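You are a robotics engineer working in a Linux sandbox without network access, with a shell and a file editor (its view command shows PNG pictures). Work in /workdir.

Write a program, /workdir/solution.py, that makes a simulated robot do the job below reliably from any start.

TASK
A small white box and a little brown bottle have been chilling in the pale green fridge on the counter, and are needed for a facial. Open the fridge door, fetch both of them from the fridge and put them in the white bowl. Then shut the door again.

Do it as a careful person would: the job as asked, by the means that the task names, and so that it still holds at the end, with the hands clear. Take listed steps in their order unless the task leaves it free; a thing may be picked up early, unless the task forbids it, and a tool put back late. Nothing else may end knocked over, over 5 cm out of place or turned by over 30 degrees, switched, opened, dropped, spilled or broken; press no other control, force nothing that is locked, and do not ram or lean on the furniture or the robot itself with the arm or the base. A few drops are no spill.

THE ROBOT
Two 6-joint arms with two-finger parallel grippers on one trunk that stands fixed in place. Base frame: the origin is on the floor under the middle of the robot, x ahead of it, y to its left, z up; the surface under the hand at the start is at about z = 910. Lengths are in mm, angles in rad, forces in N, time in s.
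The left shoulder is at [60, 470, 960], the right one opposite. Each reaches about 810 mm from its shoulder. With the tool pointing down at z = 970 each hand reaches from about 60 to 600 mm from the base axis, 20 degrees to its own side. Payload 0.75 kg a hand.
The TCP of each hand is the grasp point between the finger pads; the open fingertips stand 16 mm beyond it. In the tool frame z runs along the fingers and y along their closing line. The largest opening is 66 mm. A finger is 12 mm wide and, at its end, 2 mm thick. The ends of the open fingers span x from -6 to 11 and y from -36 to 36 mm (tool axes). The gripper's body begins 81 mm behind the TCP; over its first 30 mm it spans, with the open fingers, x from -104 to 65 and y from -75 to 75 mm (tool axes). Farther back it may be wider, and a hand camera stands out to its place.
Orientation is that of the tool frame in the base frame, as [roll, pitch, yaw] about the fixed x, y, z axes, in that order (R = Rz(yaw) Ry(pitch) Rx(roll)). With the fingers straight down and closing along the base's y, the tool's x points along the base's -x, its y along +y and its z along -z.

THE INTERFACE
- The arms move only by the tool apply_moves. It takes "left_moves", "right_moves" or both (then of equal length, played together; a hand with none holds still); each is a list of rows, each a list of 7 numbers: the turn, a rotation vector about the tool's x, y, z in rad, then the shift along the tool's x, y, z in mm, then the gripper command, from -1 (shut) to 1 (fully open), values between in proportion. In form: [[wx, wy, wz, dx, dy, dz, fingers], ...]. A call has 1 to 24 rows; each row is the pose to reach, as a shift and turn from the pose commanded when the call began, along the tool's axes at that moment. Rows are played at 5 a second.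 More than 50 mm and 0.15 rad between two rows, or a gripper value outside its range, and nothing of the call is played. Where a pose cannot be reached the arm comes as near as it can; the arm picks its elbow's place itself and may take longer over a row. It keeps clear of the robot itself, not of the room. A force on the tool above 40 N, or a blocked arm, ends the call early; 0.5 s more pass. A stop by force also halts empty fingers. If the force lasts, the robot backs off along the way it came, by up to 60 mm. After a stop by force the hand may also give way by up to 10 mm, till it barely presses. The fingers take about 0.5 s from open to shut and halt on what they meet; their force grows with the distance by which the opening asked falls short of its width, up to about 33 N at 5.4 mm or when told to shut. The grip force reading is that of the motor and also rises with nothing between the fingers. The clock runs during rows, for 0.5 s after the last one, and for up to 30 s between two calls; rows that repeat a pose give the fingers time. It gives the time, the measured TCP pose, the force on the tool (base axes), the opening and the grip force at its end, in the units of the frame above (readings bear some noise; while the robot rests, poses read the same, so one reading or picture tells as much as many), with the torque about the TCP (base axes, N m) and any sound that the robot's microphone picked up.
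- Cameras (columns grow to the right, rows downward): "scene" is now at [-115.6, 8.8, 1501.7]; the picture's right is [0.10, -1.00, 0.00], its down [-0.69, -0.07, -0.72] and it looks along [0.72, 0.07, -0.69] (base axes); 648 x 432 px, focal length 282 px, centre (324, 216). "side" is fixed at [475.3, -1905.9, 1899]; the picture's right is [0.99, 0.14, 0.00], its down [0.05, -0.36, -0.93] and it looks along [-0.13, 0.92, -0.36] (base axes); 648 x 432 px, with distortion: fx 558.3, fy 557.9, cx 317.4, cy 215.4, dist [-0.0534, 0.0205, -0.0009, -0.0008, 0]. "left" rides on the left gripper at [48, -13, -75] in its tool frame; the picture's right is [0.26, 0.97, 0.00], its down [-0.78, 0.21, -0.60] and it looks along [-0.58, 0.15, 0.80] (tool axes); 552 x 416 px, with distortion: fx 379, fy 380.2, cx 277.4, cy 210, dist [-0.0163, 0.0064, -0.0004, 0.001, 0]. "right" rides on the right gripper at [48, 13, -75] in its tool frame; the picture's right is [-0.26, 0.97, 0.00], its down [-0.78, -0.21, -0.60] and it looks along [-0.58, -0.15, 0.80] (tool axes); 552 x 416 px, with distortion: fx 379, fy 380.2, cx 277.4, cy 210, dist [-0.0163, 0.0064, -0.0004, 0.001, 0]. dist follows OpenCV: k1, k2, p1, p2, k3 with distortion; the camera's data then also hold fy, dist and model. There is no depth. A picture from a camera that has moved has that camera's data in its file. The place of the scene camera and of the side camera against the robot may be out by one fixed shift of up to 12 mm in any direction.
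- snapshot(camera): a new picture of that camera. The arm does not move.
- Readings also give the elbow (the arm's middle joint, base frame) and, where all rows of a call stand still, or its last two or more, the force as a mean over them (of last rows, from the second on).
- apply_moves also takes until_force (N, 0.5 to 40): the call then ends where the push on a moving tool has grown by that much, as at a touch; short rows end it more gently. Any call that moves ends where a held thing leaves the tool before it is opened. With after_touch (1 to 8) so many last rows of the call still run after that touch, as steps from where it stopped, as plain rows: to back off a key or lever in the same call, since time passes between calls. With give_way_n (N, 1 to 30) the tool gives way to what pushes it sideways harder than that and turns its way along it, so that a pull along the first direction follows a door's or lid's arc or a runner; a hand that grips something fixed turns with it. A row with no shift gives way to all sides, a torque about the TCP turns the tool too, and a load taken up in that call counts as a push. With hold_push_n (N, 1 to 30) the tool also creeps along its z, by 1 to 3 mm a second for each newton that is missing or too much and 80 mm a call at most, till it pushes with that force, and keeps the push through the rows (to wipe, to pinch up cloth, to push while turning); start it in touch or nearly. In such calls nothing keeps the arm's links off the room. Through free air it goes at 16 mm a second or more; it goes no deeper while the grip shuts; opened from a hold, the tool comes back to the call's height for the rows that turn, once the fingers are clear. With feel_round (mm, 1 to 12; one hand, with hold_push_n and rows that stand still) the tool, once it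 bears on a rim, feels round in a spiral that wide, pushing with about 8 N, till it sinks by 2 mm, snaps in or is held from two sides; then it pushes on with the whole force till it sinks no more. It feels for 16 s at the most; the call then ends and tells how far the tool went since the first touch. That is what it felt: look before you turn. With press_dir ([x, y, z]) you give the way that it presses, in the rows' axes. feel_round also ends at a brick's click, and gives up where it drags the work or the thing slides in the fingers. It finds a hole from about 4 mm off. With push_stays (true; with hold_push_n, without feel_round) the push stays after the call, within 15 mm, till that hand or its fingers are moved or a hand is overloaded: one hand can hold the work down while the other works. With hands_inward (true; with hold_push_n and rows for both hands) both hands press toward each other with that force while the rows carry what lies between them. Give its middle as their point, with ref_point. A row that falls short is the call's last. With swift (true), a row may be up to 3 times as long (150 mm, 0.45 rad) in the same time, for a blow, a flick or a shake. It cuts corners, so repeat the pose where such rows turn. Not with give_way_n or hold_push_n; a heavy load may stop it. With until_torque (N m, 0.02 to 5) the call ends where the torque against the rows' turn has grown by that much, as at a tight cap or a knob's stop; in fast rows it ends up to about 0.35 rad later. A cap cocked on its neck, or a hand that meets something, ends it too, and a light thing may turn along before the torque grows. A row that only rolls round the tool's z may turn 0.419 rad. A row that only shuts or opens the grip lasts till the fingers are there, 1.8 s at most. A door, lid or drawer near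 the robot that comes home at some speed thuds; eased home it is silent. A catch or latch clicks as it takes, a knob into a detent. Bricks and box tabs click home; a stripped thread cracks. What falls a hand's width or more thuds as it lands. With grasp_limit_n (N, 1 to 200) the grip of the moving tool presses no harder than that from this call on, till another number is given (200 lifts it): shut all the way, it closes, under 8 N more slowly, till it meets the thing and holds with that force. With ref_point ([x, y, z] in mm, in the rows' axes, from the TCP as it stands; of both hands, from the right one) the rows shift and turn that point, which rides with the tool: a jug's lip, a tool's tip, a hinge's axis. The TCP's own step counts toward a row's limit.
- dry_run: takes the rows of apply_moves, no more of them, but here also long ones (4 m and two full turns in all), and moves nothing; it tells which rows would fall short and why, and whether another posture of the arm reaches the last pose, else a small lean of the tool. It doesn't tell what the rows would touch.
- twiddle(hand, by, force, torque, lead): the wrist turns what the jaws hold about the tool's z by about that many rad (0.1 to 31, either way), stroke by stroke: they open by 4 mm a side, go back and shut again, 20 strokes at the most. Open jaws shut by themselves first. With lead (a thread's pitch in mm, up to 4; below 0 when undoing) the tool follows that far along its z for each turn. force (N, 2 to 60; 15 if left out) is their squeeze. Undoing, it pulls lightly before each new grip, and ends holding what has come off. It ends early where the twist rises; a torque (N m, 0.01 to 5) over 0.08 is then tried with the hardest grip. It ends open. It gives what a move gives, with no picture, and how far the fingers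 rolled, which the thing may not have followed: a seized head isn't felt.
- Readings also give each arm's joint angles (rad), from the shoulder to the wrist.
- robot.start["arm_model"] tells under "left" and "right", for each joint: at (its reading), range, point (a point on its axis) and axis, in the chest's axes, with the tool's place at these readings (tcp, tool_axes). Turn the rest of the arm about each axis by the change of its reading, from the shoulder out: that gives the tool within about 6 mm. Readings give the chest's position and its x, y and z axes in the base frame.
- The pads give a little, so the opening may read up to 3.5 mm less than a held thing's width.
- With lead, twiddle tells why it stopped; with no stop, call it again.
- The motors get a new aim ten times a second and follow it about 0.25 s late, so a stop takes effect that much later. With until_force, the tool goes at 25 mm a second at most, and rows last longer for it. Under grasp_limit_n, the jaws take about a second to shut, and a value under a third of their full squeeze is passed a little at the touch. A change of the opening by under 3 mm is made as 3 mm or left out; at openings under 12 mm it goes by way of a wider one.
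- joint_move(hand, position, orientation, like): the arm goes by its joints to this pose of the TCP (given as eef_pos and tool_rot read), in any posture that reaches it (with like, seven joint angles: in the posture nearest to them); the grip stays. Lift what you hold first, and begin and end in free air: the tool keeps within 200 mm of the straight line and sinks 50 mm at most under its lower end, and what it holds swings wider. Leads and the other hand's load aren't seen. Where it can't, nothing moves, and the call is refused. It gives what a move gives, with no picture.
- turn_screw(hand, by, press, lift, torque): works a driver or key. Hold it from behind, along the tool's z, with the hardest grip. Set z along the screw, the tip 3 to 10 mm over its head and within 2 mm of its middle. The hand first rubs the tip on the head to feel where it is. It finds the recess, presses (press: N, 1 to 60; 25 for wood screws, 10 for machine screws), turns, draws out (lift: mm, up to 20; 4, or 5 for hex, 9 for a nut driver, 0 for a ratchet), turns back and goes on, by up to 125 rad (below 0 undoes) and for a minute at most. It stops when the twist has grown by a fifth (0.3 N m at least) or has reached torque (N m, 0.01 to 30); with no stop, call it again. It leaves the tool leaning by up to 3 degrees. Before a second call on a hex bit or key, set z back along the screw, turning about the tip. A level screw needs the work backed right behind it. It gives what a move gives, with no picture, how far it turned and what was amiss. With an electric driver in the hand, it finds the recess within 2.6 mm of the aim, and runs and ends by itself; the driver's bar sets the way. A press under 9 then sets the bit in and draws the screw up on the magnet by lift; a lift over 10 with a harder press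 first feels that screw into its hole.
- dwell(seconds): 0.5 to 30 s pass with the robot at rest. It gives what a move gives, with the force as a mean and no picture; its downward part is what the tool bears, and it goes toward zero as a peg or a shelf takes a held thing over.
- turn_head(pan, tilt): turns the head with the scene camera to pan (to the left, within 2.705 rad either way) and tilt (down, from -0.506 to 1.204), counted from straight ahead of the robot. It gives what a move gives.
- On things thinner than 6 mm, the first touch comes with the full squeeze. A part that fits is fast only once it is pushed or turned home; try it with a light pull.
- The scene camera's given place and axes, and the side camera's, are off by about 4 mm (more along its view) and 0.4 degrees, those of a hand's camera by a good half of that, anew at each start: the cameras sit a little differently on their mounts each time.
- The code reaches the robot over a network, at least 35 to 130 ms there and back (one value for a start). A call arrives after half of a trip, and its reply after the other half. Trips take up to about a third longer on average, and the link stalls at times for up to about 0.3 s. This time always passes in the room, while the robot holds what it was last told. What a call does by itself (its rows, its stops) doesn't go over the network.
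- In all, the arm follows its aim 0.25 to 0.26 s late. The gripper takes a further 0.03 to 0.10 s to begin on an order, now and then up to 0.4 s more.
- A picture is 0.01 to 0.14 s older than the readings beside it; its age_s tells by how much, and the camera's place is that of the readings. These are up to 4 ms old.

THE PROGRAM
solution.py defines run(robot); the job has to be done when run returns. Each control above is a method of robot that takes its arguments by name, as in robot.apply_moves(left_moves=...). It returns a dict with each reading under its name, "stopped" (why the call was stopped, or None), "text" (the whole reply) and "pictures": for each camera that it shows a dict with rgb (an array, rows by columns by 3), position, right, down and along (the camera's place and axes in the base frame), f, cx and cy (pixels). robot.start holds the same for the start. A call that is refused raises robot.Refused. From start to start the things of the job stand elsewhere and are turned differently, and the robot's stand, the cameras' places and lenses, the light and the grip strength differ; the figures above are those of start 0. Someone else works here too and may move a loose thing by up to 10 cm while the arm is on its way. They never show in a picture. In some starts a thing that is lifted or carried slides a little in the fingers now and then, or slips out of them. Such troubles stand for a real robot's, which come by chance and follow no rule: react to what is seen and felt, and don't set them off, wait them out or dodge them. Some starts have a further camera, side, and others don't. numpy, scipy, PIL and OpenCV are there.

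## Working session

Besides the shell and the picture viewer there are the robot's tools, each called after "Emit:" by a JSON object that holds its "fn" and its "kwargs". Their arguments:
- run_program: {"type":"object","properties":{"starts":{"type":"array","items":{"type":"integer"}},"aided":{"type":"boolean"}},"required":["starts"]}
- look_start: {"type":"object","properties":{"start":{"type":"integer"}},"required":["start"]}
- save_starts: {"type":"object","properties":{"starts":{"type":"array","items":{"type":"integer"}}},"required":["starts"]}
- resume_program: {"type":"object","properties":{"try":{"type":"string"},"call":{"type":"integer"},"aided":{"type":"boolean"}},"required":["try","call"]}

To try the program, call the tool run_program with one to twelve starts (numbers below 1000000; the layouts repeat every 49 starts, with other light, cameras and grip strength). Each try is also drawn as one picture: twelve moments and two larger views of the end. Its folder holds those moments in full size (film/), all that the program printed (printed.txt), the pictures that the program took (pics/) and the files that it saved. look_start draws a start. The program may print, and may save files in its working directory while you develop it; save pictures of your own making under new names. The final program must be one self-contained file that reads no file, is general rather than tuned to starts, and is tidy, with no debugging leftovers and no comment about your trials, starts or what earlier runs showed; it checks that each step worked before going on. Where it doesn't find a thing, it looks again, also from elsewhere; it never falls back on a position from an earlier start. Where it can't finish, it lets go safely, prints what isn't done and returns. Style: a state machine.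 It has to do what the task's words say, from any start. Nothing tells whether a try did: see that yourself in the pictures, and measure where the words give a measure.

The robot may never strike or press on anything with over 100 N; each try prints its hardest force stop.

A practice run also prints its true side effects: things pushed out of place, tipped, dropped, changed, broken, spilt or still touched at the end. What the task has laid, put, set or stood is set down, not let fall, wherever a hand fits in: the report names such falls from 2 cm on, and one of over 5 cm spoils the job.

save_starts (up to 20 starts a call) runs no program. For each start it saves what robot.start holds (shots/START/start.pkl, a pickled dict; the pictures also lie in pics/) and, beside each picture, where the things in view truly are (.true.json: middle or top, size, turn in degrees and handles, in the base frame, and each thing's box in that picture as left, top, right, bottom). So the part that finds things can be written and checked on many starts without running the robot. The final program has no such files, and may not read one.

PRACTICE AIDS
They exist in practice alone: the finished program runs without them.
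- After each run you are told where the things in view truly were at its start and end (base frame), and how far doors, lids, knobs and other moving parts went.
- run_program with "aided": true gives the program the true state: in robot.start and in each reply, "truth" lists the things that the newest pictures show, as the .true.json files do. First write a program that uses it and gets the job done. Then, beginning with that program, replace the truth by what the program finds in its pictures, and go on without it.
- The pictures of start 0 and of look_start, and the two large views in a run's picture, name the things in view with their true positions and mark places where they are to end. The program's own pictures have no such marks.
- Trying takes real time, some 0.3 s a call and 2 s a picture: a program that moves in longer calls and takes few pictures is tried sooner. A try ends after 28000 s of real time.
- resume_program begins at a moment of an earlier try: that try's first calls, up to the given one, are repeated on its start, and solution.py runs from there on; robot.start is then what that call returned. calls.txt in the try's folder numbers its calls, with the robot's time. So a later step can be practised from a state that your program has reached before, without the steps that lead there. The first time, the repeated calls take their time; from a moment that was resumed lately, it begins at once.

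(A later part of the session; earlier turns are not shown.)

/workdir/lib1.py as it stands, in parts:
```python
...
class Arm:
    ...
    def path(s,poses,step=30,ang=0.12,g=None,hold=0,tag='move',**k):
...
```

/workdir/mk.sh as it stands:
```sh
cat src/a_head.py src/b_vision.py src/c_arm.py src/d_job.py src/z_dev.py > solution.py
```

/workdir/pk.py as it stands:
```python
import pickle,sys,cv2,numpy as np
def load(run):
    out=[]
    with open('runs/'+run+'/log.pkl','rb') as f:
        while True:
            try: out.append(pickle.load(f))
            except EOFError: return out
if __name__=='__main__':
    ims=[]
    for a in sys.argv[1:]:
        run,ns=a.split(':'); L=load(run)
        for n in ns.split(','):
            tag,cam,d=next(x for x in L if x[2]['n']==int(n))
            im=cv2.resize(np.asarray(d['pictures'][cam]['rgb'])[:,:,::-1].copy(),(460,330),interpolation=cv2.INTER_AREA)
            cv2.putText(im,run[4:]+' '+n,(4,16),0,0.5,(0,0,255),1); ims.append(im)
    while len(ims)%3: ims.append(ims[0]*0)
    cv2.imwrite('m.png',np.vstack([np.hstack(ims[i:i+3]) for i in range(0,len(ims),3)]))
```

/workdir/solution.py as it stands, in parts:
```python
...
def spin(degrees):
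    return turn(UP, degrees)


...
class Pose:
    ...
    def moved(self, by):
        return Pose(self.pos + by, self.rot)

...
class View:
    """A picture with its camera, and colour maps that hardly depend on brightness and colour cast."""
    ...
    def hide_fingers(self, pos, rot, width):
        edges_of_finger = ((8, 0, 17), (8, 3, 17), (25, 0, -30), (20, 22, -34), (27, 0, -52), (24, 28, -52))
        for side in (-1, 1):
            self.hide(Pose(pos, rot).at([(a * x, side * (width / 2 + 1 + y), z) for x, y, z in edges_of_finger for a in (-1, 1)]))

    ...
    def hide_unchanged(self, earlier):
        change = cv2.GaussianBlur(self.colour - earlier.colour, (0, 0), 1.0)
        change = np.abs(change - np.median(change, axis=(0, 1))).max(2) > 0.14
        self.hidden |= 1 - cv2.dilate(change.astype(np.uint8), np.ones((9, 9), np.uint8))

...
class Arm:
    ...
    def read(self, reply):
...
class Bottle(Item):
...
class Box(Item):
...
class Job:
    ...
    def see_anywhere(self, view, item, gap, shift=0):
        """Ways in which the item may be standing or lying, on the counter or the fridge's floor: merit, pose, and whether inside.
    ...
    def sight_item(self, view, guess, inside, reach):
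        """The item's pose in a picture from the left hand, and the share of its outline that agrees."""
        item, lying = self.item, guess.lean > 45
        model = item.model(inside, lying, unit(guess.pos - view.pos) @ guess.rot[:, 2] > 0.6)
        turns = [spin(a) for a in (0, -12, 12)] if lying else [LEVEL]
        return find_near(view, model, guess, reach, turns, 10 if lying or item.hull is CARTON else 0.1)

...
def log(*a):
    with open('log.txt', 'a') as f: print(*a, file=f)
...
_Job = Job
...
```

```bash
cd /workdir && sh mk.sh && cat > t69.py <<'EOF'
import numpy as np,os,re,sys
import solution as S
from solution import *
from pk import load
from multiprocessing import Pool
S.log=lambda *a:None
def one(run):
    out=[]
    txt=open('runs/%s/log.txt'%run).read()
    if 'see_anywhere bottle' not in txt: return out
    L=load(run); before=None
    for i,(tag,cam,d) in enumerate(L):
        if cam=='scene' and 'find_item' in tag and before is None: before=View(d['pictures']['scene'])
        if cam!='scene' or not tag.endswith('search.overview'): continue
        pre,post=txt.split('\n%d '%d['n'],1)
        if 'see_anywhere bottle' not in post.split('\n')[1]: continue
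        b=d['TR'].get('bottle')
        if not b: continue
        j=S._Job.__new__(S._Job); j.items=[Bottle(),Box()]; j.tries=Counter()
        m=re.findall(r'see_cabinet \[([^\]]*)\] (\S+)',pre)[-1]; j.fridge=Pose(np.array(m[0].split(),float),spin(float(m[1])))
        j.bowl=Pose(np.array(re.findall(r'see_bowl \[([^\]]*)\]',pre)[-1].split(),float))
        x=re.findall(r'see_in_fridge box \[([^\]]*)\] s(\S+)',pre)
        if x and float(x[-1][1])>0.28: j.items[1].pose=Pose(np.array(x[-1][0].split(),float))
        v=View(d['pictures']['scene']); v.hide_unchanged(before)
        leads=j.see_anywhere(v,j.items[0],1.5)
        if any(abs(p.lean-50)<5 for _,p,_ in leads):
            s='%s %d true %s tilt %s | '%(run,d['n'],b['centre'],b.get('tilt'))+' '.join('%d:%.2f'%(round(p.lean),m) for m,p,_ in leads)
            if i+1<len(L) and L[i+1][1]=='left' and L[i+1][0].startswith('search.look_at'):
                j.item=j.items[0]; sh=np.array(pre.rsplit('spot_bowl [',1)[1].split(']')[0].split(),float); d2=L[i+1][2]
                w=View(d2['pictures']['left']); w.hide_fingers(*d2['arms']['left'][:3])
                s+=' | votes '+' '.join('%d:%.2f'%(round(p.lean),m+j.sight_item(w,p.moved(sh),ins,50)[1]) for m,p,ins in leads)
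            out.append(s)
        else: out.append(None)
        break
    return out
runs=[r for r in sorted(os.listdir('runs')) if r[:3]>='025' and r[:3]!='069' and os.path.exists('runs/%s/log.pkl'%r)]
def safe(r):
    try: return one(r)
    except Exception as e: return ['ERR %s %r'%(r,e)]
with Pool(4) as p: R=sum(p.map(safe,runs,1),[])
print(len(R)); [print(r) for r in R if r]
EOF
time python3 t69.py
```

```text
48
025_start12 78 true [464.0, -24.0, 952.0] tilt 49 | 50:0.73 0:0.62 90:0.56 90:0.56
044_start216 101 true [503.0, 69.0, 957.0] tilt 0 | 0:1.00 50:0.74 90:0.66 90:0.66
068_start3222 92 true [461.0, 37.0, 952.0] tilt 50 | 50:0.69 90:0.60 90:0.60 0:0.56 | votes 50:1.46 90:0.60 90:0.60 0:1.00
real	0m19.710s
user	0m30.699s
sys	0m3.147s
```

```bash
cd /workdir && python3 mkfinal.py && cp solution.py final_070.py && cp -r src src_070 && python3 -m pyflakes solution.py 2>&1 | head; grep -n "log(\|open(\|pickle\|truth\|DEV" solution.py; wc -l solution.py; awk 'length>150' solution.py | wc -l; grep -n "#" solution.py; python3 - <<'EOF'
import ast
t=ast.parse(open('/workdir/solution.py').read())
src=open('/workdir/solution.py').read()
import re
# unused locals / functions
for f in ast.walk(t):
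    if isinstance(f,ast.FunctionDef):
        if len(re.findall(r'\b'+f.name+r'\b',src))<2 and f.name!='run': print('unused def',f.name)
        st={n.id for n in ast.walk(f) if isinstance(n,ast.Name) and isinstance(n.ctx,ast.Store)}
        ld={n.id for n in ast.walk(f) if isinstance(n,ast.Name) and isinstance(n.ctx,ast.Load)}
        if st-ld-{'_'}: print(f.name,st-ld-{'_'})
for n in t.body:
    if isinstance(n,ast.Assign):
        for x in ast.walk(n.targets[0]):
            if isinstance(x,ast.Name) and len(re.findall(r'\b'+x.id+r'\b',src))<2: print('unused',x.id)
EOF
cat src/c_arm.py
```

```text
python3.13: No module named pyflakes
154:        self.colour = np.log(cv2.GaussianBlur(rgb, (0, 0), 0.6) + 12)
1470 solution.py
0
16:# ---------------------------------------------------------------- geometry
103:# ---------------------------------------------------------------- what the things look like
104:# A model is a list of convex parts, each with the colour map in which it stands out. The fridge
105:# and the bowl have their origin at their foot, the door at its hinge, the rest in their middle.
140:# ---------------------------------------------------------------- vision
354:# ---------------------------------------------------------------- arms
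530:# ---------------------------------------------------------------- room for the hand
561:# ---------------------------------------------------------------- the two things to fetch
674:# ---------------------------------------------------------------- the job
699:    # -- looking with the head
778:        if item.hull is FLASK:  # it may also be propped on the fridge's sill
797:    # -- the door
967:    # -- the items
1183:    # -- states
1307:            arm.settle(5 if arm.stretch(pos, rot) > 570 else 2.5)  # a stretched arm sags when it draws back
1316:        if not item.inside and arm.width >= item.widths[1]:  # wedged aslant: draw it clear of the fridge

# ---------------------------------------------------------------- arms

UPPER_ARM, FOREARM, HAND = np.hypot(60, 300), 300.0, 200.0
CRANK = np.arctan2(60, 300)
FULL_STRETCH = 604.0
WIDE = 66.0
SAG = vec(0, 0, 4)
CAMERA, SIGHT = vec(48, -13, -75), vec(-0.58, 0.15, 0.8)


class Trouble(Exception):
    """A step did not work; the text tells how."""


class Arm:
    """One arm. Its poses are in its own readings: the head camera's frame plus `shift`.

    `goal` is where the hand should be, and `aim`, which is the goal plus `lead`, is what the motors are told.
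    """

    def __init__(self, robot, side):
        self.robot, self.side = robot, side
        self.sign = 1 if side == 'left' else -1
        self.shoulder = vec(60, 470 * self.sign, 960)
        self.home = vec(260, 450 * self.sign, 1200), tool(0, 75)
        self.lead, self.shift, self.opening = SAG, vec(0, 0, 0), WIDE
        self.heard_click = False
        self.read(robot.start)
        self.stay()

    def read(self, reply):
        self.pos = np.array(reply[self.side + '_eef_pos'], float)
        self.rot = Rotation.from_euler('xyz', reply[self.side + '_tool_rot']).as_matrix()
        self.force = np.array(reply[self.side + '_contact_force'], float)
        self.elbow = np.array(reply[self.side + '_elbow'], float)
        self.angles = np.array(reply[self.side + '_joint angles'], float)
        self.width = reply[self.side + '_grip_width']
        self.stopped = reply.get('stopped')
        self.fell_short = 'out of reach' in reply.get('text', '')
        self.heard_click |= any('heard' in line and 'click' in line for line in reply.get('text', '').splitlines())

    def stay(self):
        """After a stop the robot aims at where the hand is."""
        self.aim, self.goal, self.goal_rot = self.pos.copy(), self.pos - self.lead, self.rot.copy()

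    def links(self):
        """Convex lumps that the arm stays within."""
        ends = ((self.shoulder, 100), (self.elbow, 80), (self.pos - self.rot[:, 2] * HAND, 70),
                (self.pos - self.rot[:, 2] * 90, 130), (self.pos, 60))
        balls = [rounded(middle - radius, middle + radius, radius) for middle, radius in ends]
        return [np.r_[a, b] for a, b in zip(balls, balls[1:])]

    def wrist(self, pos, rot):
        return pos - rot[:, 2] * HAND - self.shoulder

    def stretch(self, pos, rot):
        return np.linalg.norm(self.wrist(pos, rot))

    def joints(self, pos, rot):
        """Joint angles (rad) with the elbow up and the wrist bent the usual way."""
        w = self.wrist(pos, rot)
        bend = np.arccos(np.clip((w @ w - UPPER_ARM ** 2 - FOREARM ** 2) / (2 * UPPER_ARM * FOREARM), -1, 1))
        lean = np.arctan2(np.hypot(w[0], w[1]), w[2]) - np.arctan2(FOREARM * np.sin(bend), UPPER_ARM + FOREARM * np.cos(bend))
        m = (spin(bearing(w)) @ turn((0, 1, 0), np.degrees(lean + bend))).T @ rot
        s = -self.sign
        return vec(s * np.radians(bearing(w)), lean - CRANK, 0, bend + CRANK, s * np.arctan2(m[1, 2], m[0, 2]),
                   np.arccos(np.clip(m[2, 2], -1, 1)), s * np.arctan2(m[2, 1], -m[2, 0]))

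    def pose_at(self, q):
        """The inverse of `joints`."""
        s = -self.sign
        upper, lower = (Rotation.from_euler('ZY', (s * q[0], lean)) for lean in (q[1] + CRANK, q[1] + q[3]))
        rot = (lower * Rotation.from_euler('ZYZ', (s * q[4], q[5], s * q[6]))).as_matrix()
        return self.shoulder + upper.apply(UP * UPPER_ARM) + lower.apply(UP * FOREARM) + rot[:, 2] * HAND, rot

    def leeway(self, pos, rot):
        """How far the pose is from the ends of the arm's reach and joints, and from a straight wrist, roughly in mm."""
        q = self.joints(pos, rot)
        return min(0.6 * (600 - self.stretch(pos, rot)), 60 * (q[5] - 0.3), 60 * (2.15 - q[5]), 120 * (3.02 - abs(q[6])))

    def within_reach(self, pos, rot):
        w = self.wrist(pos, rot)
        return pos - unit(w) * max(0, np.linalg.norm(w) - FULL_STRETCH)

    def swivelled(self, pos, rot, left, down):
        """The pose after a turn of the whole arm about its shoulder."""
        swing = spin(left) @ turn(unit(np.cross(UP, pos - self.shoulder)), down)
        return self.shoulder + swing @ (pos - self.shoulder), swing @ rot

    def try_follow(self, poses, step=30, opening=None, rest=0, **options):
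        """Go through the poses in straight lines. False if the robot stopped on the way, or could not get near the last."""
        if opening is not None:
            self.opening = min(opening, WIDE)
        path, pos0, rot0 = [], self.aim, self.goal_rot
        for pos, rot in poses:
            pos = self.within_reach(pos + self.lead, rot)
            swing = Rotation.from_matrix(rot0.T @ rot).as_rotvec()
            n = int(max(np.linalg.norm(pos - pos0) / step, np.linalg.norm(swing) / 0.12)) + 1
            path += [(pos0 + (pos - pos0) * f, rot0 @ Rotation.from_rotvec(swing * f).as_matrix())
                     for f in np.arange(1, n + 1) / n]
            pos0, rot0 = pos, rot
        path += path[-1:] * rest
        self.goal = np.array(poses[-1][0], float)
        while path:
            part, path = path[:24], path[24:]
            axes = self.goal_rot.T
            rows = [[*Rotation.from_matrix(axes @ rot).as_rotvec().tolist(), *(axes @ (pos - self.aim)).tolist(),
                     float(self.opening / WIDE * 2 - 1)] for pos, rot in part]
            self.read(self.robot.apply_moves(**{self.side + '_moves': rows}, **options))
            if self.stopped:
                self.stay()
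                return False
            if self.fell_short:
                self.aim, self.goal_rot = self.pos + SAG, self.rot.copy()
                return np.linalg.norm(self.pos - self.goal) < 25
            self.aim, self.goal_rot = part[-1]
        return True

    def follow(self, poses, **options):
        self.try_follow(poses, **options)
        if self.stopped:
            raise Trouble(f'the {self.side} arm was stopped: {self.stopped}')

    def move(self, pos, rot=None, **options):
        self.follow([(pos, self.goal_rot if rot is None else rot)], **options)

    def settle(self, tolerance=2.5, tries=2):
        """In free air, aim past the goal by as much as the soft joints fall short of it."""
        for _ in range(tries):
            miss = self.within_reach(self.goal, self.goal_rot) - self.pos
            if np.linalg.norm(miss) < tolerance:
                break
            self.lead = np.clip(self.lead + 0.8 * miss, (-9, -9, -8), (9, 9, 18))
            self.try_follow([(self.goal, self.goal_rot)], rest=1)

    def relax(self):
        """Stop pushing sideways."""
        self.lead = UP * self.lead[2]
        self.try_follow([(flat(self.pos) + UP * self.goal[2], self.goal_rot)], step=12, rest=1)

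    def grip(self, opening, **options):
        self.try_follow([(self.goal, self.goal_rot)], opening=opening, rest=1, **options)

    def travel(self, pos, rot, **options):
        """Go to a pose through free air; by the joints where the wrist has far to turn."""
        self.lead = SAG
        if np.abs(self.joints(pos, rot) - self.angles)[4:].max() < 1.2:
            self.move(pos, rot, step=45, **options)
        if np.linalg.norm(self.pos - pos) > 35 or np.trace(self.rot.T @ rot) < 2.9:
            try:
                self.joint_move(pos, rot)
            except self.robot.Refused:
                self.follow([self.pose_at(q) for q in np.linspace(self.joints(self.pos, self.rot), self.joints(pos, rot), 12)], step=45)

    def joint_move(self, pos, rot):
        self.read(self.robot.joint_move(hand=self.side, position=(pos + self.lead).tolist(), like=self.joints(pos, rot).tolist(),
                                        orientation=Rotation.from_matrix(rot).as_euler('xyz').tolist()))
        if self.stopped:
            self.stay()
            raise Trouble(f'the {self.side} arm was stopped: {self.stopped}')
        self.aim, self.goal, self.goal_rot = pos + self.lead, pos.copy(), rot

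    def park(self):
        self.travel(*self.home, opening=WIDE)

    def vantage(self, target, rot, distance):
        """Where the hand has to be for its camera to face the target from that far."""
        return target - rot @ ((CAMERA + SIGHT * distance) * (1, self.sign, 1))

    def look(self, past_fingers=True):
        view = View(self.robot.snapshot(camera=self.side)['pictures'][self.side])
        if past_fingers:
            view.hide_fingers(self.pos, self.rot, self.width)
        return view
```

Emit:
{"fn": "run_program", "kwargs": {"starts": [3234,3238,3242,3246,3250,3254,3258,3262,3266,3270,3274,3278]}}

```text
start 3234: the program ran to its end; ended at 167 s after 142 calls; force stops 0; side effects: none; picture: runs/070_start3234/film.png
truly, at the start (base frame, mm): skincare fridge door middle [463.0, -49.0, 1070.0], turned to 0.0 degrees (shut 0.0, open 115.0); manicure soak bowl middle [364.0, 211.0, 938.0], turned 3.0 degrees; skincare fridge power switch middle [530.0, -189.0, 960.0], turned to -10.0 degrees (shut -10.0, open 10.0); skincare fridge middle [620.0, -50.0, 1065.0], turned -90.0 degrees; jade roller middle [550.0, 233.0, 918.0], turned 180.0 degrees; cooling globe middle [400.0, 410.0, 972.0], turned 90.0 degrees; jade roller stone middle [550.0, 295.0, 921.0], turned to 1.6 degrees (shut 0.0, open 360.0)
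truly, at the end (base frame, mm): skincare fridge door middle [461.0, -49.0, 1070.0], turned to 0.0 degrees (shut 0.0, open 115.0); lavender oil bottle middle [385.0, 196.0, 960.0], turned 92.0 degrees; manicure soak bowl middle [364.0, 211.0, 938.0], turned 3.0 degrees; eye gel box middle [347.0, 210.0, 966.0], turned 84.0 degrees; coconut oil bottle middle [430.0, 510.0, 979.0], turned -90.0 degrees; cooling globe middle [400.0, 410.0, 972.0], turned 90.0 degrees; almond oil bottle middle [430.0, 610.0, 979.0], turned -90.0 degrees; cooling globe middle [520.0, 410.0, 972.0], turned 90.0 degrees; teal wax pot middle [400.0, 730.0, 954.0], turned 90.0 degrees; jade roller stone middle [550.0, 295.0, 921.0], turned to 1.6 degrees (shut 0.0, open 360.0); skincare fridge power switch middle [529.0, -189.0, 960.0], turned to -10.0 degrees (shut -10.0, open 10.0)
truly, parts that move: skincare fridge door turns from 0 (shut) to 115 (open) degrees: 0 at the start, 0 to 98.5 on the way, 0 at the end; skincare fridge power switch turns from -10 (shut) to 10 (open) degrees: -10 at the start, -10 to -10 on the way, -10 at the end; jade roller stone turns from 0 (shut) to 360 (open) degrees: 1.6 at the start, 1.6 to 1.6 on the way, 1.6 at the end; massage oil warmer power switch turns from -10 (shut) to 10 (open) degrees: -10 at the start, -10 to -10 on the way, -10 at the end
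Both are in the bowl and the door is shut.

start 3238: the program ran to its end; ended at 195 s after 165 calls; force stops 0; side effects: none; picture: runs/070_start3238/film.png
truly, at the start (base frame, mm): skincare fridge door middle [513.0, 51.0, 1070.0], turned to 0.0 degrees (shut 0.0, open 115.0); manicure soak bowl middle [412.0, 376.0, 938.0], turned 51.0 degrees; jade roller middle [600.0, 333.0, 918.0], turned 180.0 degrees; cooling globe middle [450.0, 510.0, 972.0], turned 90.0 degrees; skincare fridge middle [670.0, 50.0, 1065.0], turned -90.0 degrees; jade roller stone middle [600.0, 395.0, 921.0], turned to 1.6 degrees (shut 0.0, open 360.0)
truly, at the end (base frame, mm): skincare fridge door middle [512.0, 51.0, 1070.0], turned to 0.0 degrees (shut 0.0, open 115.0); lavender oil bottle middle [436.0, 377.0, 960.0], turned 116.0 degrees; manicure soak bowl middle [412.0, 376.0, 938.0], turned 51.0 degrees; eye gel box middle [399.0, 370.0, 966.0], turned 107.0 degrees; cooling globe middle [450.0, 510.0, 972.0], turned 90.0 degrees; coconut oil bottle middle [480.0, 610.0, 979.0], turned -90.0 degrees; cooling globe middle [570.0, 510.0, 972.0], turned 90.0 degrees; almond oil bottle middle [480.0, 710.0, 979.0], turned -90.0 degrees; jade roller stone middle [600.0, 395.0, 921.0], turned to 1.6 degrees (shut 0.0, open 360.0)
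truly, parts that move: skincare fridge door turns from 0 (shut) to 115 (open) degrees: 0 at the start, 0 to 96.3 on the way, 0 at the end; jade roller stone turns from 0 (shut) to 360 (open) degrees: 1.6 at the start, 1.6 to 1.6 on the way, 1.6 at the end; massage oil warmer power switch turns from -10 (shut) to 10 (open) degrees: -10 at the start, -10 to -10 on the way, -10 at the end
Both are in the bowl and the door is shut.

start 3242: the program ran to its end; ended at 217 s after 170 calls; force stops 0; side effects: none; picture: runs/070_start3242/film.png
truly, at the start (base frame, mm): skincare fridge door middle [563.0, 51.0, 1070.0], turned to 0.0 degrees (shut 0.0, open 115.0); manicure soak bowl middle [520.0, 339.0, 938.0], turned 76.0 degrees
truly, at the end (base frame, mm): skincare fridge door middle [562.0, 52.0, 1070.0], turned to 0.0 degrees (shut 0.0, open 115.0); lavender oil bottle middle [533.0, 342.0, 960.0], turned 109.0 degrees; manicure soak bowl middle [520.0, 339.0, 938.0], turned 76.0 degrees; eye gel box middle [497.0, 334.0, 966.0], turned 98.0 degrees; cooling globe middle [500.0, 510.0, 972.0], turned 90.0 degrees; coconut oil bottle middle [530.0, 610.0, 979.0], turned -90.0 degrees; almond oil bottle middle [530.0, 710.0, 979.0], turned -90.0 degrees; cooling globe middle [620.0, 510.0, 972.0], turned 90.0 degrees
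truly, parts that move: skincare fridge door turns from 0 (shut) to 115 (open) degrees: 0 at the start, 0 to 93.4 on the way, 0 at the end; jade roller stone turns from 0 (shut) to 360 (open) degrees: 1.6 at the start, 1.6 to 1.6 on the way, 1.6 at the end; massage oil warmer power switch turns from -10 (shut) to 10 (open) degrees: -10 at the start, -10 to -10 on the way, -10 at the end; skincare fridge power switch turns from -10 (shut) to 10 (open) degrees: -10 at the start, -10 to -10 on the way, -10 at the end
Both are in the bowl and the door is shut.

start 3246: the program ran to its end; ended at 172 s after 147 calls; force stops 0; side effects: none; picture: runs/070_start3246/film.png
truly, at the start (base frame, mm): skincare fridge door middle [463.0, -49.0, 1070.0], turned to 0.0 degrees (shut 0.0, open 115.0); manicure soak bowl middle [350.0, 212.0, 938.0], turned -34.0 degrees; coconut oil bottle middle [430.0, 510.0, 979.0], turned -90.0 degrees; cooling globe middle [400.0, 410.0, 972.0], turned 90.0 degrees; almond oil bottle middle [430.0, 610.0, 979.0], turned -90.0 degrees; cooling globe middle [520.0, 410.0, 972.0], turned 90.0 degrees; teal wax pot middle [400.0, 730.0, 954.0], turned 90.0 degrees; jade roller stone middle [550.0, 295.0, 921.0], turned to 1.6 degrees (shut 0.0, open 360.0); skincare fridge middle [620.0, -50.0, 1065.0], turned -90.0 degrees; massage oil warmer power switch middle [626.0, 555.0, 945.0], turned to -10.0 degrees (shut -10.0, open 10.0); jade roller middle [550.0, 233.0, 918.0], turned 180.0 degrees; massage oil warmer middle [680.0, 550.0, 965.0], turned -90.0 degrees
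truly, at the end (base frame, mm): skincare fridge door middle [461.0, -48.0, 1070.0], turned to 0.0 degrees (shut 0.0, open 115.0); lavender oil bottle middle [374.0, 205.0, 960.0], turned 92.0 degrees; manicure soak bowl middle [350.0, 212.0, 938.0], turned -34.0 degrees; eye gel box middle [337.0, 215.0, 966.0], turned 80.0 degrees; coconut oil bottle middle [430.0, 510.0, 979.0], turned -90.0 degrees; cooling globe middle [400.0, 410.0, 972.0], turned 90.0 degrees; almond oil bottle middle [430.0, 610.0, 979.0], turned -90.0 degrees; cooling globe middle [520.0, 410.0, 972.0], turned 90.0 degrees; teal wax pot middle [400.0, 730.0, 954.0], turned 90.0 degrees; jade roller stone middle [550.0, 295.0, 921.0], turned to 1.6 degrees (shut 0.0, open 360.0); skincare fridge power switch middle [527.0, -188.0, 960.0], turned to -10.0 degrees (shut -10.0, open 10.0)
truly, parts that move: skincare fridge door turns from 0 (shut) to 115 (open) degrees: 0 at the start, 0 to 96.6 on the way, 0 at the end; jade roller stone turns from 0 (shut) to 360 (open) degrees: 1.6 at the start, 1.6 to 1.6 on the way, 1.6 at the end; massage oil warmer power switch turns from -10 (shut) to 10 (open) degrees: -10 at the start, -10 to -10 on the way, -10 at the end; skincare fridge power switch turns from -10 (shut) to 10 (open) degrees: -10 at the start, -10 to -10 on the way, -10 at the end
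Both are in the bowl and the door is shut.

start 3250: the program ran to its end; ended at 197 s after 160 calls; force stops 0; side effects: none; picture: runs/070_start3250/film.png
truly, at the start (base frame, mm): skincare fridge door middle [513.0, 1.0, 1070.0], turned to 0.0 degrees (shut 0.0, open 115.0); manicure soak bowl middle [454.0, 329.0, 938.0], turned -149.0 degrees; skincare fridge power switch middle [580.0, -139.0, 960.0], turned to -10.0 degrees (shut -10.0, open 10.0); cooling globe middle [450.0, 460.0, 972.0], turned 90.0 degrees
truly, at the end (base frame, mm): skincare fridge door middle [513.0, 1.0, 1070.0], turned to 0.0 degrees (shut 0.0, open 115.0); manicure soak bowl middle [454.0, 329.0, 938.0], turned -149.0 degrees; eye gel box middle [441.0, 324.0, 966.0], turned 100.0 degrees; cooling globe middle [450.0, 460.0, 972.0], turned 90.0 degrees; coconut oil bottle middle [480.0, 560.0, 979.0], turned -90.0 degrees; almond oil bottle middle [480.0, 660.0, 979.0], turned -90.0 degrees; cooling globe middle [570.0, 460.0, 972.0], turned 90.0 degrees; jade roller stone middle [600.0, 345.0, 921.0], turned to 1.6 degrees (shut 0.0, open 360.0)
truly, parts that move: skincare fridge door turns from 0 (shut) to 115 (open) degrees: 0 at the start, 0 to 94.1 on the way, 0 at the end; skincare fridge power switch turns from -10 (shut) to 10 (open) degrees: -10 at the start, -10 to -10 on the way, -10 at the end; jade roller stone turns from 0 (shut) to 360 (open) degrees: 1.6 at the start, 1.6 to 1.6 on the way, 1.6 at the end; massage oil warmer power switch turns from -10 (shut) to 10 (open) degrees: -10 at the start, -10 to -10 on the way, -10 at the end
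Both are in the bowl and the door is shut.

start 3254: the program ran to its end; ended at 197 s after 163 calls; force stops 0; side effects: none; picture: runs/070_start3254/film.png
truly, at the start (base frame, mm): skincare fridge door middle [513.0, 1.0, 1070.0], turned to 0.0 degrees (shut 0.0, open 115.0); manicure soak bowl middle [365.0, 318.0, 938.0], turned -35.0 degrees; cooling globe middle [450.0, 460.0, 972.0], turned 90.0 degrees; jade roller middle [600.0, 283.0, 918.0], turned 180.0 degrees
truly, at the end (base frame, mm): skincare fridge door middle [512.0, 1.0, 1070.0], turned to 0.0 degrees (shut 0.0, open 115.0); lavender oil bottle middle [386.0, 312.0, 960.0], turned 108.0 degrees; manicure soak bowl middle [365.0, 318.0, 938.0], turned -35.0 degrees; eye gel box middle [350.0, 310.0, 966.0], turned 97.0 degrees; cooling globe middle [450.0, 460.0, 972.0], turned 90.0 degrees; coconut oil bottle middle [480.0, 560.0, 979.0], turned -90.0 degrees; almond oil bottle middle [480.0, 660.0, 979.0], turned -90.0 degrees; cooling globe middle [570.0, 460.0, 972.0], turned 90.0 degrees; jade roller stone middle [600.0, 345.0, 921.0], turned to 1.6 degrees (shut 0.0, open 360.0)
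truly, parts that move: skincare fridge door turns from 0 (shut) to 115 (open) degrees: 0 at the start, 0 to 94.9 on the way, 0 at the end; jade roller stone turns from 0 (shut) to 360 (open) degrees: 1.6 at the start, 1.6 to 1.6 on the way, 1.6 at the end; skincare fridge power switch turns from -10 (shut) to 10 (open) degrees: -10 at the start, -10 to -10 on the way, -10 at the end; massage oil warmer power switch turns from -10 (shut) to 10 (open) degrees: -10 at the start, -10 to -10 on the way, -10 at the end
Both are in the bowl and the door is shut.

start 3258: the program ran to its end; ended at 172 s after 145 calls; force stops 0; side effects: none; picture: runs/070_start3258/film.png
truly, at the start (base frame, mm): skincare fridge door middle [463.0, -49.0, 1070.0], turned to 0.0 degrees (shut 0.0, open 115.0); manicure soak bowl middle [318.0, 172.0, 938.0], turned -64.0 degrees; coconut oil bottle middle [430.0, 510.0, 979.0], turned -90.0 degrees; cooling globe middle [400.0, 410.0, 972.0], turned 90.0 degrees; almond oil bottle middle [430.0, 610.0, 979.0], turned -90.0 degrees; skincare fridge power switch middle [530.0, -189.0, 960.0], turned to -10.0 degrees (shut -10.0, open 10.0); cooling globe middle [520.0, 410.0, 972.0], turned 90.0 degrees; teal wax pot middle [400.0, 730.0, 954.0], turned 90.0 degrees; skincare fridge middle [620.0, -50.0, 1065.0], turned -90.0 degrees; jade roller stone middle [550.0, 295.0, 921.0], turned to 1.6 degrees (shut 0.0, open 360.0); massage oil warmer power switch middle [626.0, 555.0, 945.0], turned to -10.0 degrees (shut -10.0, open 10.0); jade roller middle [550.0, 233.0, 918.0], turned -180.0 degrees; massage oil warmer middle [680.0, 550.0, 965.0], turned -90.0 degrees
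truly, at the end (base frame, mm): skincare fridge door middle [461.0, -49.0, 1070.0], turned to 0.0 degrees (shut 0.0, open 115.0); lavender oil bottle middle [342.0, 160.0, 960.0], turned 73.0 degrees; manicure soak bowl middle [318.0, 172.0, 938.0], turned -64.0 degrees; eye gel box middle [296.0, 173.0, 966.0], turned 74.0 degrees; coconut oil bottle middle [430.0, 510.0, 979.0], turned -90.0 degrees; cooling globe middle [400.0, 410.0, 972.0], turned 90.0 degrees; almond oil bottle middle [430.0, 610.0, 979.0], turned -90.0 degrees; cooling globe middle [520.0, 410.0, 972.0], turned 90.0 degrees; teal wax pot middle [400.0, 730.0, 954.0], turned 90.0 degrees; jade roller stone middle [550.0, 295.0, 921.0], turned to 1.6 degrees (shut 0.0, open 360.0); skincare fridge power switch middle [529.0, -189.0, 960.0], turned to -10.0 degrees (shut -10.0, open 10.0)
truly, parts that move: skincare fridge door turns from 0 (shut) to 115 (open) degrees: 0 at the start, 0 to 97.7 on the way, 0 at the end; skincare fridge power switch turns from -10 (shut) to 10 (open) degrees: -10 at the start, -10 to -10 on the way, -10 at the end; jade roller stone turns from 0 (shut) to 360 (open) degrees: 1.6 at the start, 1.6 to 1.6 on the way, 1.6 at the end; massage oil warmer power switch turns from -10 (shut) to 10 (open) degrees: -10 at the start, -10 to -10 on the way, -10 at the end
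Both are in the bowl and the door is shut.

start 3262: the program ran to its end; ended at 170 s after 142 calls; force stops 0; side effects: none; picture: runs/070_start3262/film.png
truly, at the start (base frame, mm): skincare fridge door middle [463.0, -49.0, 1070.0], turned to 0.0 degrees (shut 0.0, open 115.0); manicure soak bowl middle [296.0, 196.0, 938.0], turned 24.0 degrees; skincare fridge power switch middle [530.0, -189.0, 960.0], turned to -10.0 degrees (shut -10.0, open 10.0); skincare fridge middle [620.0, -50.0, 1065.0], turned -90.0 degrees; jade roller middle [550.0, 233.0, 918.0], turned 180.0 degrees; cooling globe middle [400.0, 410.0, 972.0], turned 90.0 degrees; jade roller stone middle [550.0, 295.0, 921.0], turned to 1.6 degrees (shut 0.0, open 360.0)
truly, at the end (base frame, mm): skincare fridge door middle [461.0, -47.0, 1070.0], turned to 0.0 degrees (shut 0.0, open 115.0); lavender oil bottle middle [316.0, 192.0, 960.0], turned 79.0 degrees; manicure soak bowl middle [296.0, 196.0, 938.0], turned 24.0 degrees; eye gel box middle [273.0, 199.0, 966.0], turned 81.0 degrees; coconut oil bottle middle [430.0, 510.0, 979.0], turned -90.0 degrees; cooling globe middle [400.0, 410.0, 972.0], turned 90.0 degrees; almond oil bottle middle [430.0, 610.0, 979.0], turned -90.0 degrees; cooling globe middle [520.0, 410.0, 972.0], turned 90.0 degrees; teal wax pot middle [400.0, 730.0, 954.0], turned 90.0 degrees; jade roller stone middle [550.0, 295.0, 921.0], turned to 1.6 degrees (shut 0.0, open 360.0); skincare fridge power switch middle [528.0, -188.0, 960.0], turned to -10.0 degrees (shut -10.0, open 10.0)
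truly, parts that move: skincare fridge door turns from 0 (shut) to 115 (open) degrees: 0 at the start, 0 to 99.3 on the way, 0 at the end; skincare fridge power switch turns from -10 (shut) to 10 (open) degrees: -10 at the start, -10 to -10 on the way, -10 at the end; jade roller stone turns from 0 (shut) to 360 (open) degrees: 1.6 at the start, 1.6 to 1.6 on the way, 1.6 at the end; massage oil warmer power switch turns from -10 (shut) to 10 (open) degrees: -10 at the start, -10 to -10 on the way, -10 at the end
Both are in the bowl and the door is shut.

start 3266: the program ran to its end; ended at 183 s after 147 calls; force stops 0; side effects: none; picture: runs/070_start3266/film.png
truly, at the start (base frame, mm): skincare fridge door middle [463.0, -49.0, 1070.0], turned to 0.0 degrees (shut 0.0, open 115.0); manicure soak bowl middle [382.0, 193.0, 938.0], turned -5.0 degrees; skincare fridge power switch middle [530.0, -189.0, 960.0], turned to -10.0 degrees (shut -10.0, open 10.0); skincare fridge middle [620.0, -50.0, 1065.0], turned -90.0 degrees; cooling globe middle [400.0, 410.0, 972.0], turned 90.0 degrees; jade roller middle [550.0, 233.0, 918.0], turned 180.0 degrees; jade roller stone middle [550.0, 295.0, 921.0], turned to 1.6 degrees (shut 0.0, open 360.0)
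truly, at the end (base frame, mm): skincare fridge door middle [461.0, -48.0, 1070.0], turned to 0.0 degrees (shut 0.0, open 115.0); lavender oil bottle middle [403.0, 182.0, 960.0], turned 97.0 degrees; manicure soak bowl middle [382.0, 193.0, 938.0], turned -5.0 degrees; eye gel box middle [363.0, 191.0, 966.0], turned 93.0 degrees; coconut oil bottle middle [430.0, 510.0, 979.0], turned -90.0 degrees; cooling globe middle [400.0, 410.0, 972.0], turned 90.0 degrees; almond oil bottle middle [430.0, 610.0, 979.0], turned -90.0 degrees; cooling globe middle [520.0, 410.0, 972.0], turned 90.0 degrees; teal wax pot middle [400.0, 730.0, 954.0], turned 90.0 degrees; jade roller stone middle [550.0, 295.0, 921.0], turned to 1.6 degrees (shut 0.0, open 360.0); skincare fridge power switch middle [528.0, -188.0, 960.0], turned to -10.0 degrees (shut -10.0, open 10.0)
truly, parts that move: skincare fridge door turns from 0 (shut) to 115 (open) degrees: 0 at the start, 0 to 99.3 on the way, 0 at the end; skincare fridge power switch turns from -10 (shut) to 10 (open) degrees: -10 at the start, -10 to -10 on the way, -10 at the end; jade roller stone turns from 0 (shut) to 360 (open) degrees: 1.6 at the start, 1.6 to 1.6 on the way, 1.6 at the end
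Both are in the bowl and the door is shut.

start 3270: the program ran to its end; ended at 189 s after 164 calls; force stops 0; side effects: none; picture: runs/070_start3270/film.png
truly, at the start (base frame, mm): skincare fridge door middle [563.0, 51.0, 1070.0], turned to 0.0 degrees (shut 0.0, open 115.0); manicure soak bowl middle [464.0, 318.0, 938.0], turned 69.0 degrees; eye gel box middle [600.0, 30.0, 1010.0], turned 90.0 degrees
truly, at the end (base frame, mm): skincare fridge door middle [562.0, 52.0, 1070.0], turned to 0.0 degrees (shut 0.0, open 115.0); manicure soak bowl middle [464.0, 318.0, 938.0], turned 69.0 degrees; eye gel box middle [448.0, 314.0, 966.0], turned 96.0 degrees; cooling globe middle [500.0, 510.0, 972.0], turned 90.0 degrees; coconut oil bottle middle [530.0, 610.0, 979.0], turned -90.0 degrees; almond oil bottle middle [530.0, 710.0, 979.0], turned -90.0 degrees; cooling globe middle [620.0, 510.0, 972.0], turned 90.0 degrees
truly, parts that move: skincare fridge door turns from 0 (shut) to 115 (open) degrees: 0 at the start, 0 to 95.7 on the way, 0 at the end; jade roller stone turns from 0 (shut) to 360 (open) degrees: 1.6 at the start, 1.6 to 1.6 on the way, 1.6 at the end; skincare fridge power switch turns from -10 (shut) to 10 (open) degrees: -10 at the start, -10 to -10 on the way, -10 at the end; massage oil warmer power switch turns from -10 (shut) to 10 (open) degrees: -10 at the start, -10 to -10 on the way, -10 at the end
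Both are in the bowl and the door is shut.

start 3274: the program ran to its end; ended at 206 s after 178 calls; force stops 0; side effects: none; picture: runs/070_start3274/film.png
truly, at the start (base frame, mm): skincare fridge door middle [563.0, 51.0, 1070.0], turned to 0.0 degrees (shut 0.0, open 115.0); manicure soak bowl middle [482.0, 227.0, 938.0], turned 106.0 degrees; cooling globe middle [500.0, 510.0, 972.0], turned 90.0 degrees
truly, at the end (base frame, mm): skincare fridge door middle [562.0, 50.0, 1070.0], turned to 0.0 degrees (shut 0.0, open 115.0); lavender oil bottle middle [494.0, 243.0, 960.0], turned 103.0 degrees; manicure soak bowl middle [471.0, 252.0, 938.0], turned 104.0 degrees; eye gel box middle [454.0, 248.0, 966.0], turned 94.0 degrees; cooling globe middle [500.0, 510.0, 972.0], turned 90.0 degrees; coconut oil bottle middle [530.0, 610.0, 979.0], turned -90.0 degrees; almond oil bottle middle [530.0, 710.0, 979.0], turned -90.0 degrees; cooling globe middle [620.0, 510.0, 972.0], turned 90.0 degrees
truly, parts that move: skincare fridge door turns from 0 (shut) to 115 (open) degrees: 0 at the start, 0 to 96.1 on the way, 0 at the end; jade roller stone turns from 0 (shut) to 360 (open) degrees: 1.6 at the start, 1.6 to 1.6 on the way, 1.6 at the end; skincare fridge power switch turns from -10 (shut) to 10 (open) degrees: -10 at the start, -10 to -10 on the way, -10 at the end
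Both are in the bowl and the door is shut.

start 3278: the program ran to its end; ended at 186 s after 148 calls; force stops 2, the hardest at 40 N; side effects: none; picture: runs/070_start3278/film.png
truly, at the start (base frame, mm): skincare fridge door middle [513.0, -99.0, 1070.0], turned to 0.0 degrees (shut 0.0, open 115.0); manicure soak bowl middle [376.0, 141.0, 938.0], turned -4.0 degrees; coconut oil bottle middle [480.0, 460.0, 979.0], turned -90.0 degrees; almond oil bottle middle [480.0, 560.0, 979.0], turned -90.0 degrees; cooling globe middle [450.0, 360.0, 972.0], turned 90.0 degrees; teal wax pot middle [450.0, 680.0, 954.0], turned 90.0 degrees; cooling globe middle [570.0, 360.0, 972.0], turned 90.0 degrees; skincare fridge middle [670.0, -100.0, 1065.0], turned -90.0 degrees; massage oil warmer power switch middle [676.0, 505.0, 945.0], turned to -10.0 degrees (shut -10.0, open 10.0)
truly, at the end (base frame, mm): skincare fridge door middle [511.0, -96.0, 1070.0], turned to 0.0 degrees (shut 0.0, open 115.0); lavender oil bottle middle [401.0, 131.0, 960.0], turned 89.0 degrees; manicure soak bowl middle [376.0, 141.0, 938.0], turned -4.0 degrees; eye gel box middle [368.0, 156.0, 966.0], turned 115.0 degrees; coconut oil bottle middle [480.0, 460.0, 979.0], turned -90.0 degrees; cooling globe middle [450.0, 360.0, 972.0], turned 90.0 degrees; almond oil bottle middle [480.0, 560.0, 979.0], turned -90.0 degrees; teal wax pot middle [450.0, 680.0, 954.0], turned 90.0 degrees; cooling globe middle [570.0, 360.0, 972.0], turned 90.0 degrees
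truly, parts that move: skincare fridge door turns from 0 (shut) to 115 (open) degrees: 0 at the start, 0 to 96.2 on the way, 0 at the end; massage oil warmer power switch turns from -10 (shut) to 10 (open) degrees: -10 at the start, -10 to -10 on the way, -10 at the end; jade roller stone turns from 0 (shut) to 360 (open) degrees: 1.6 at the start, 1.6 to 1.6 on the way, 1.6 at the end; skincare fridge power switch turns from -10 (shut) to 10 (open) degrees: -10 at the start, -10 to -10 on the way, -10 at the end
Both are in the bowl and the door is shut.
```

```bash
cd /workdir && cat > endpic.py <<'EOF'
import sys,glob,cv2,numpy as np
ims=[]
for r in sys.argv[1:]:
    fs=sorted(glob.glob('runs/%s/pics/*_left.png'%r))
    # last look into the bowl: the left picture with most blue label pixels among the last six
    def blue(f):
        i=cv2.imread(f).astype(int); return ((i[...,0]-i[...,2])>25)[100:,100:450].sum()
    for f in [max(fs[-5:],key=blue), sorted(glob.glob('runs/%s/pics/*_scene.png'%r))[-1]]:
        im=cv2.imread(f)
        if 'scene' in f: im=im[120:340,130:424]
        im=cv2.resize(im,(552,416)); cv2.putText(im,r[4:]+' '+f.split('/')[-1],(4,16),0,0.5,(0,0,255),1); ims.append(im)
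cv2.imwrite('m.png',np.vstack([np.hstack(ims[i:i+2]) for i in range(0,len(ims),2)]))
EOF
python3 endpic.py 070_start3250 070_start3270
```

```text
(no output)
```

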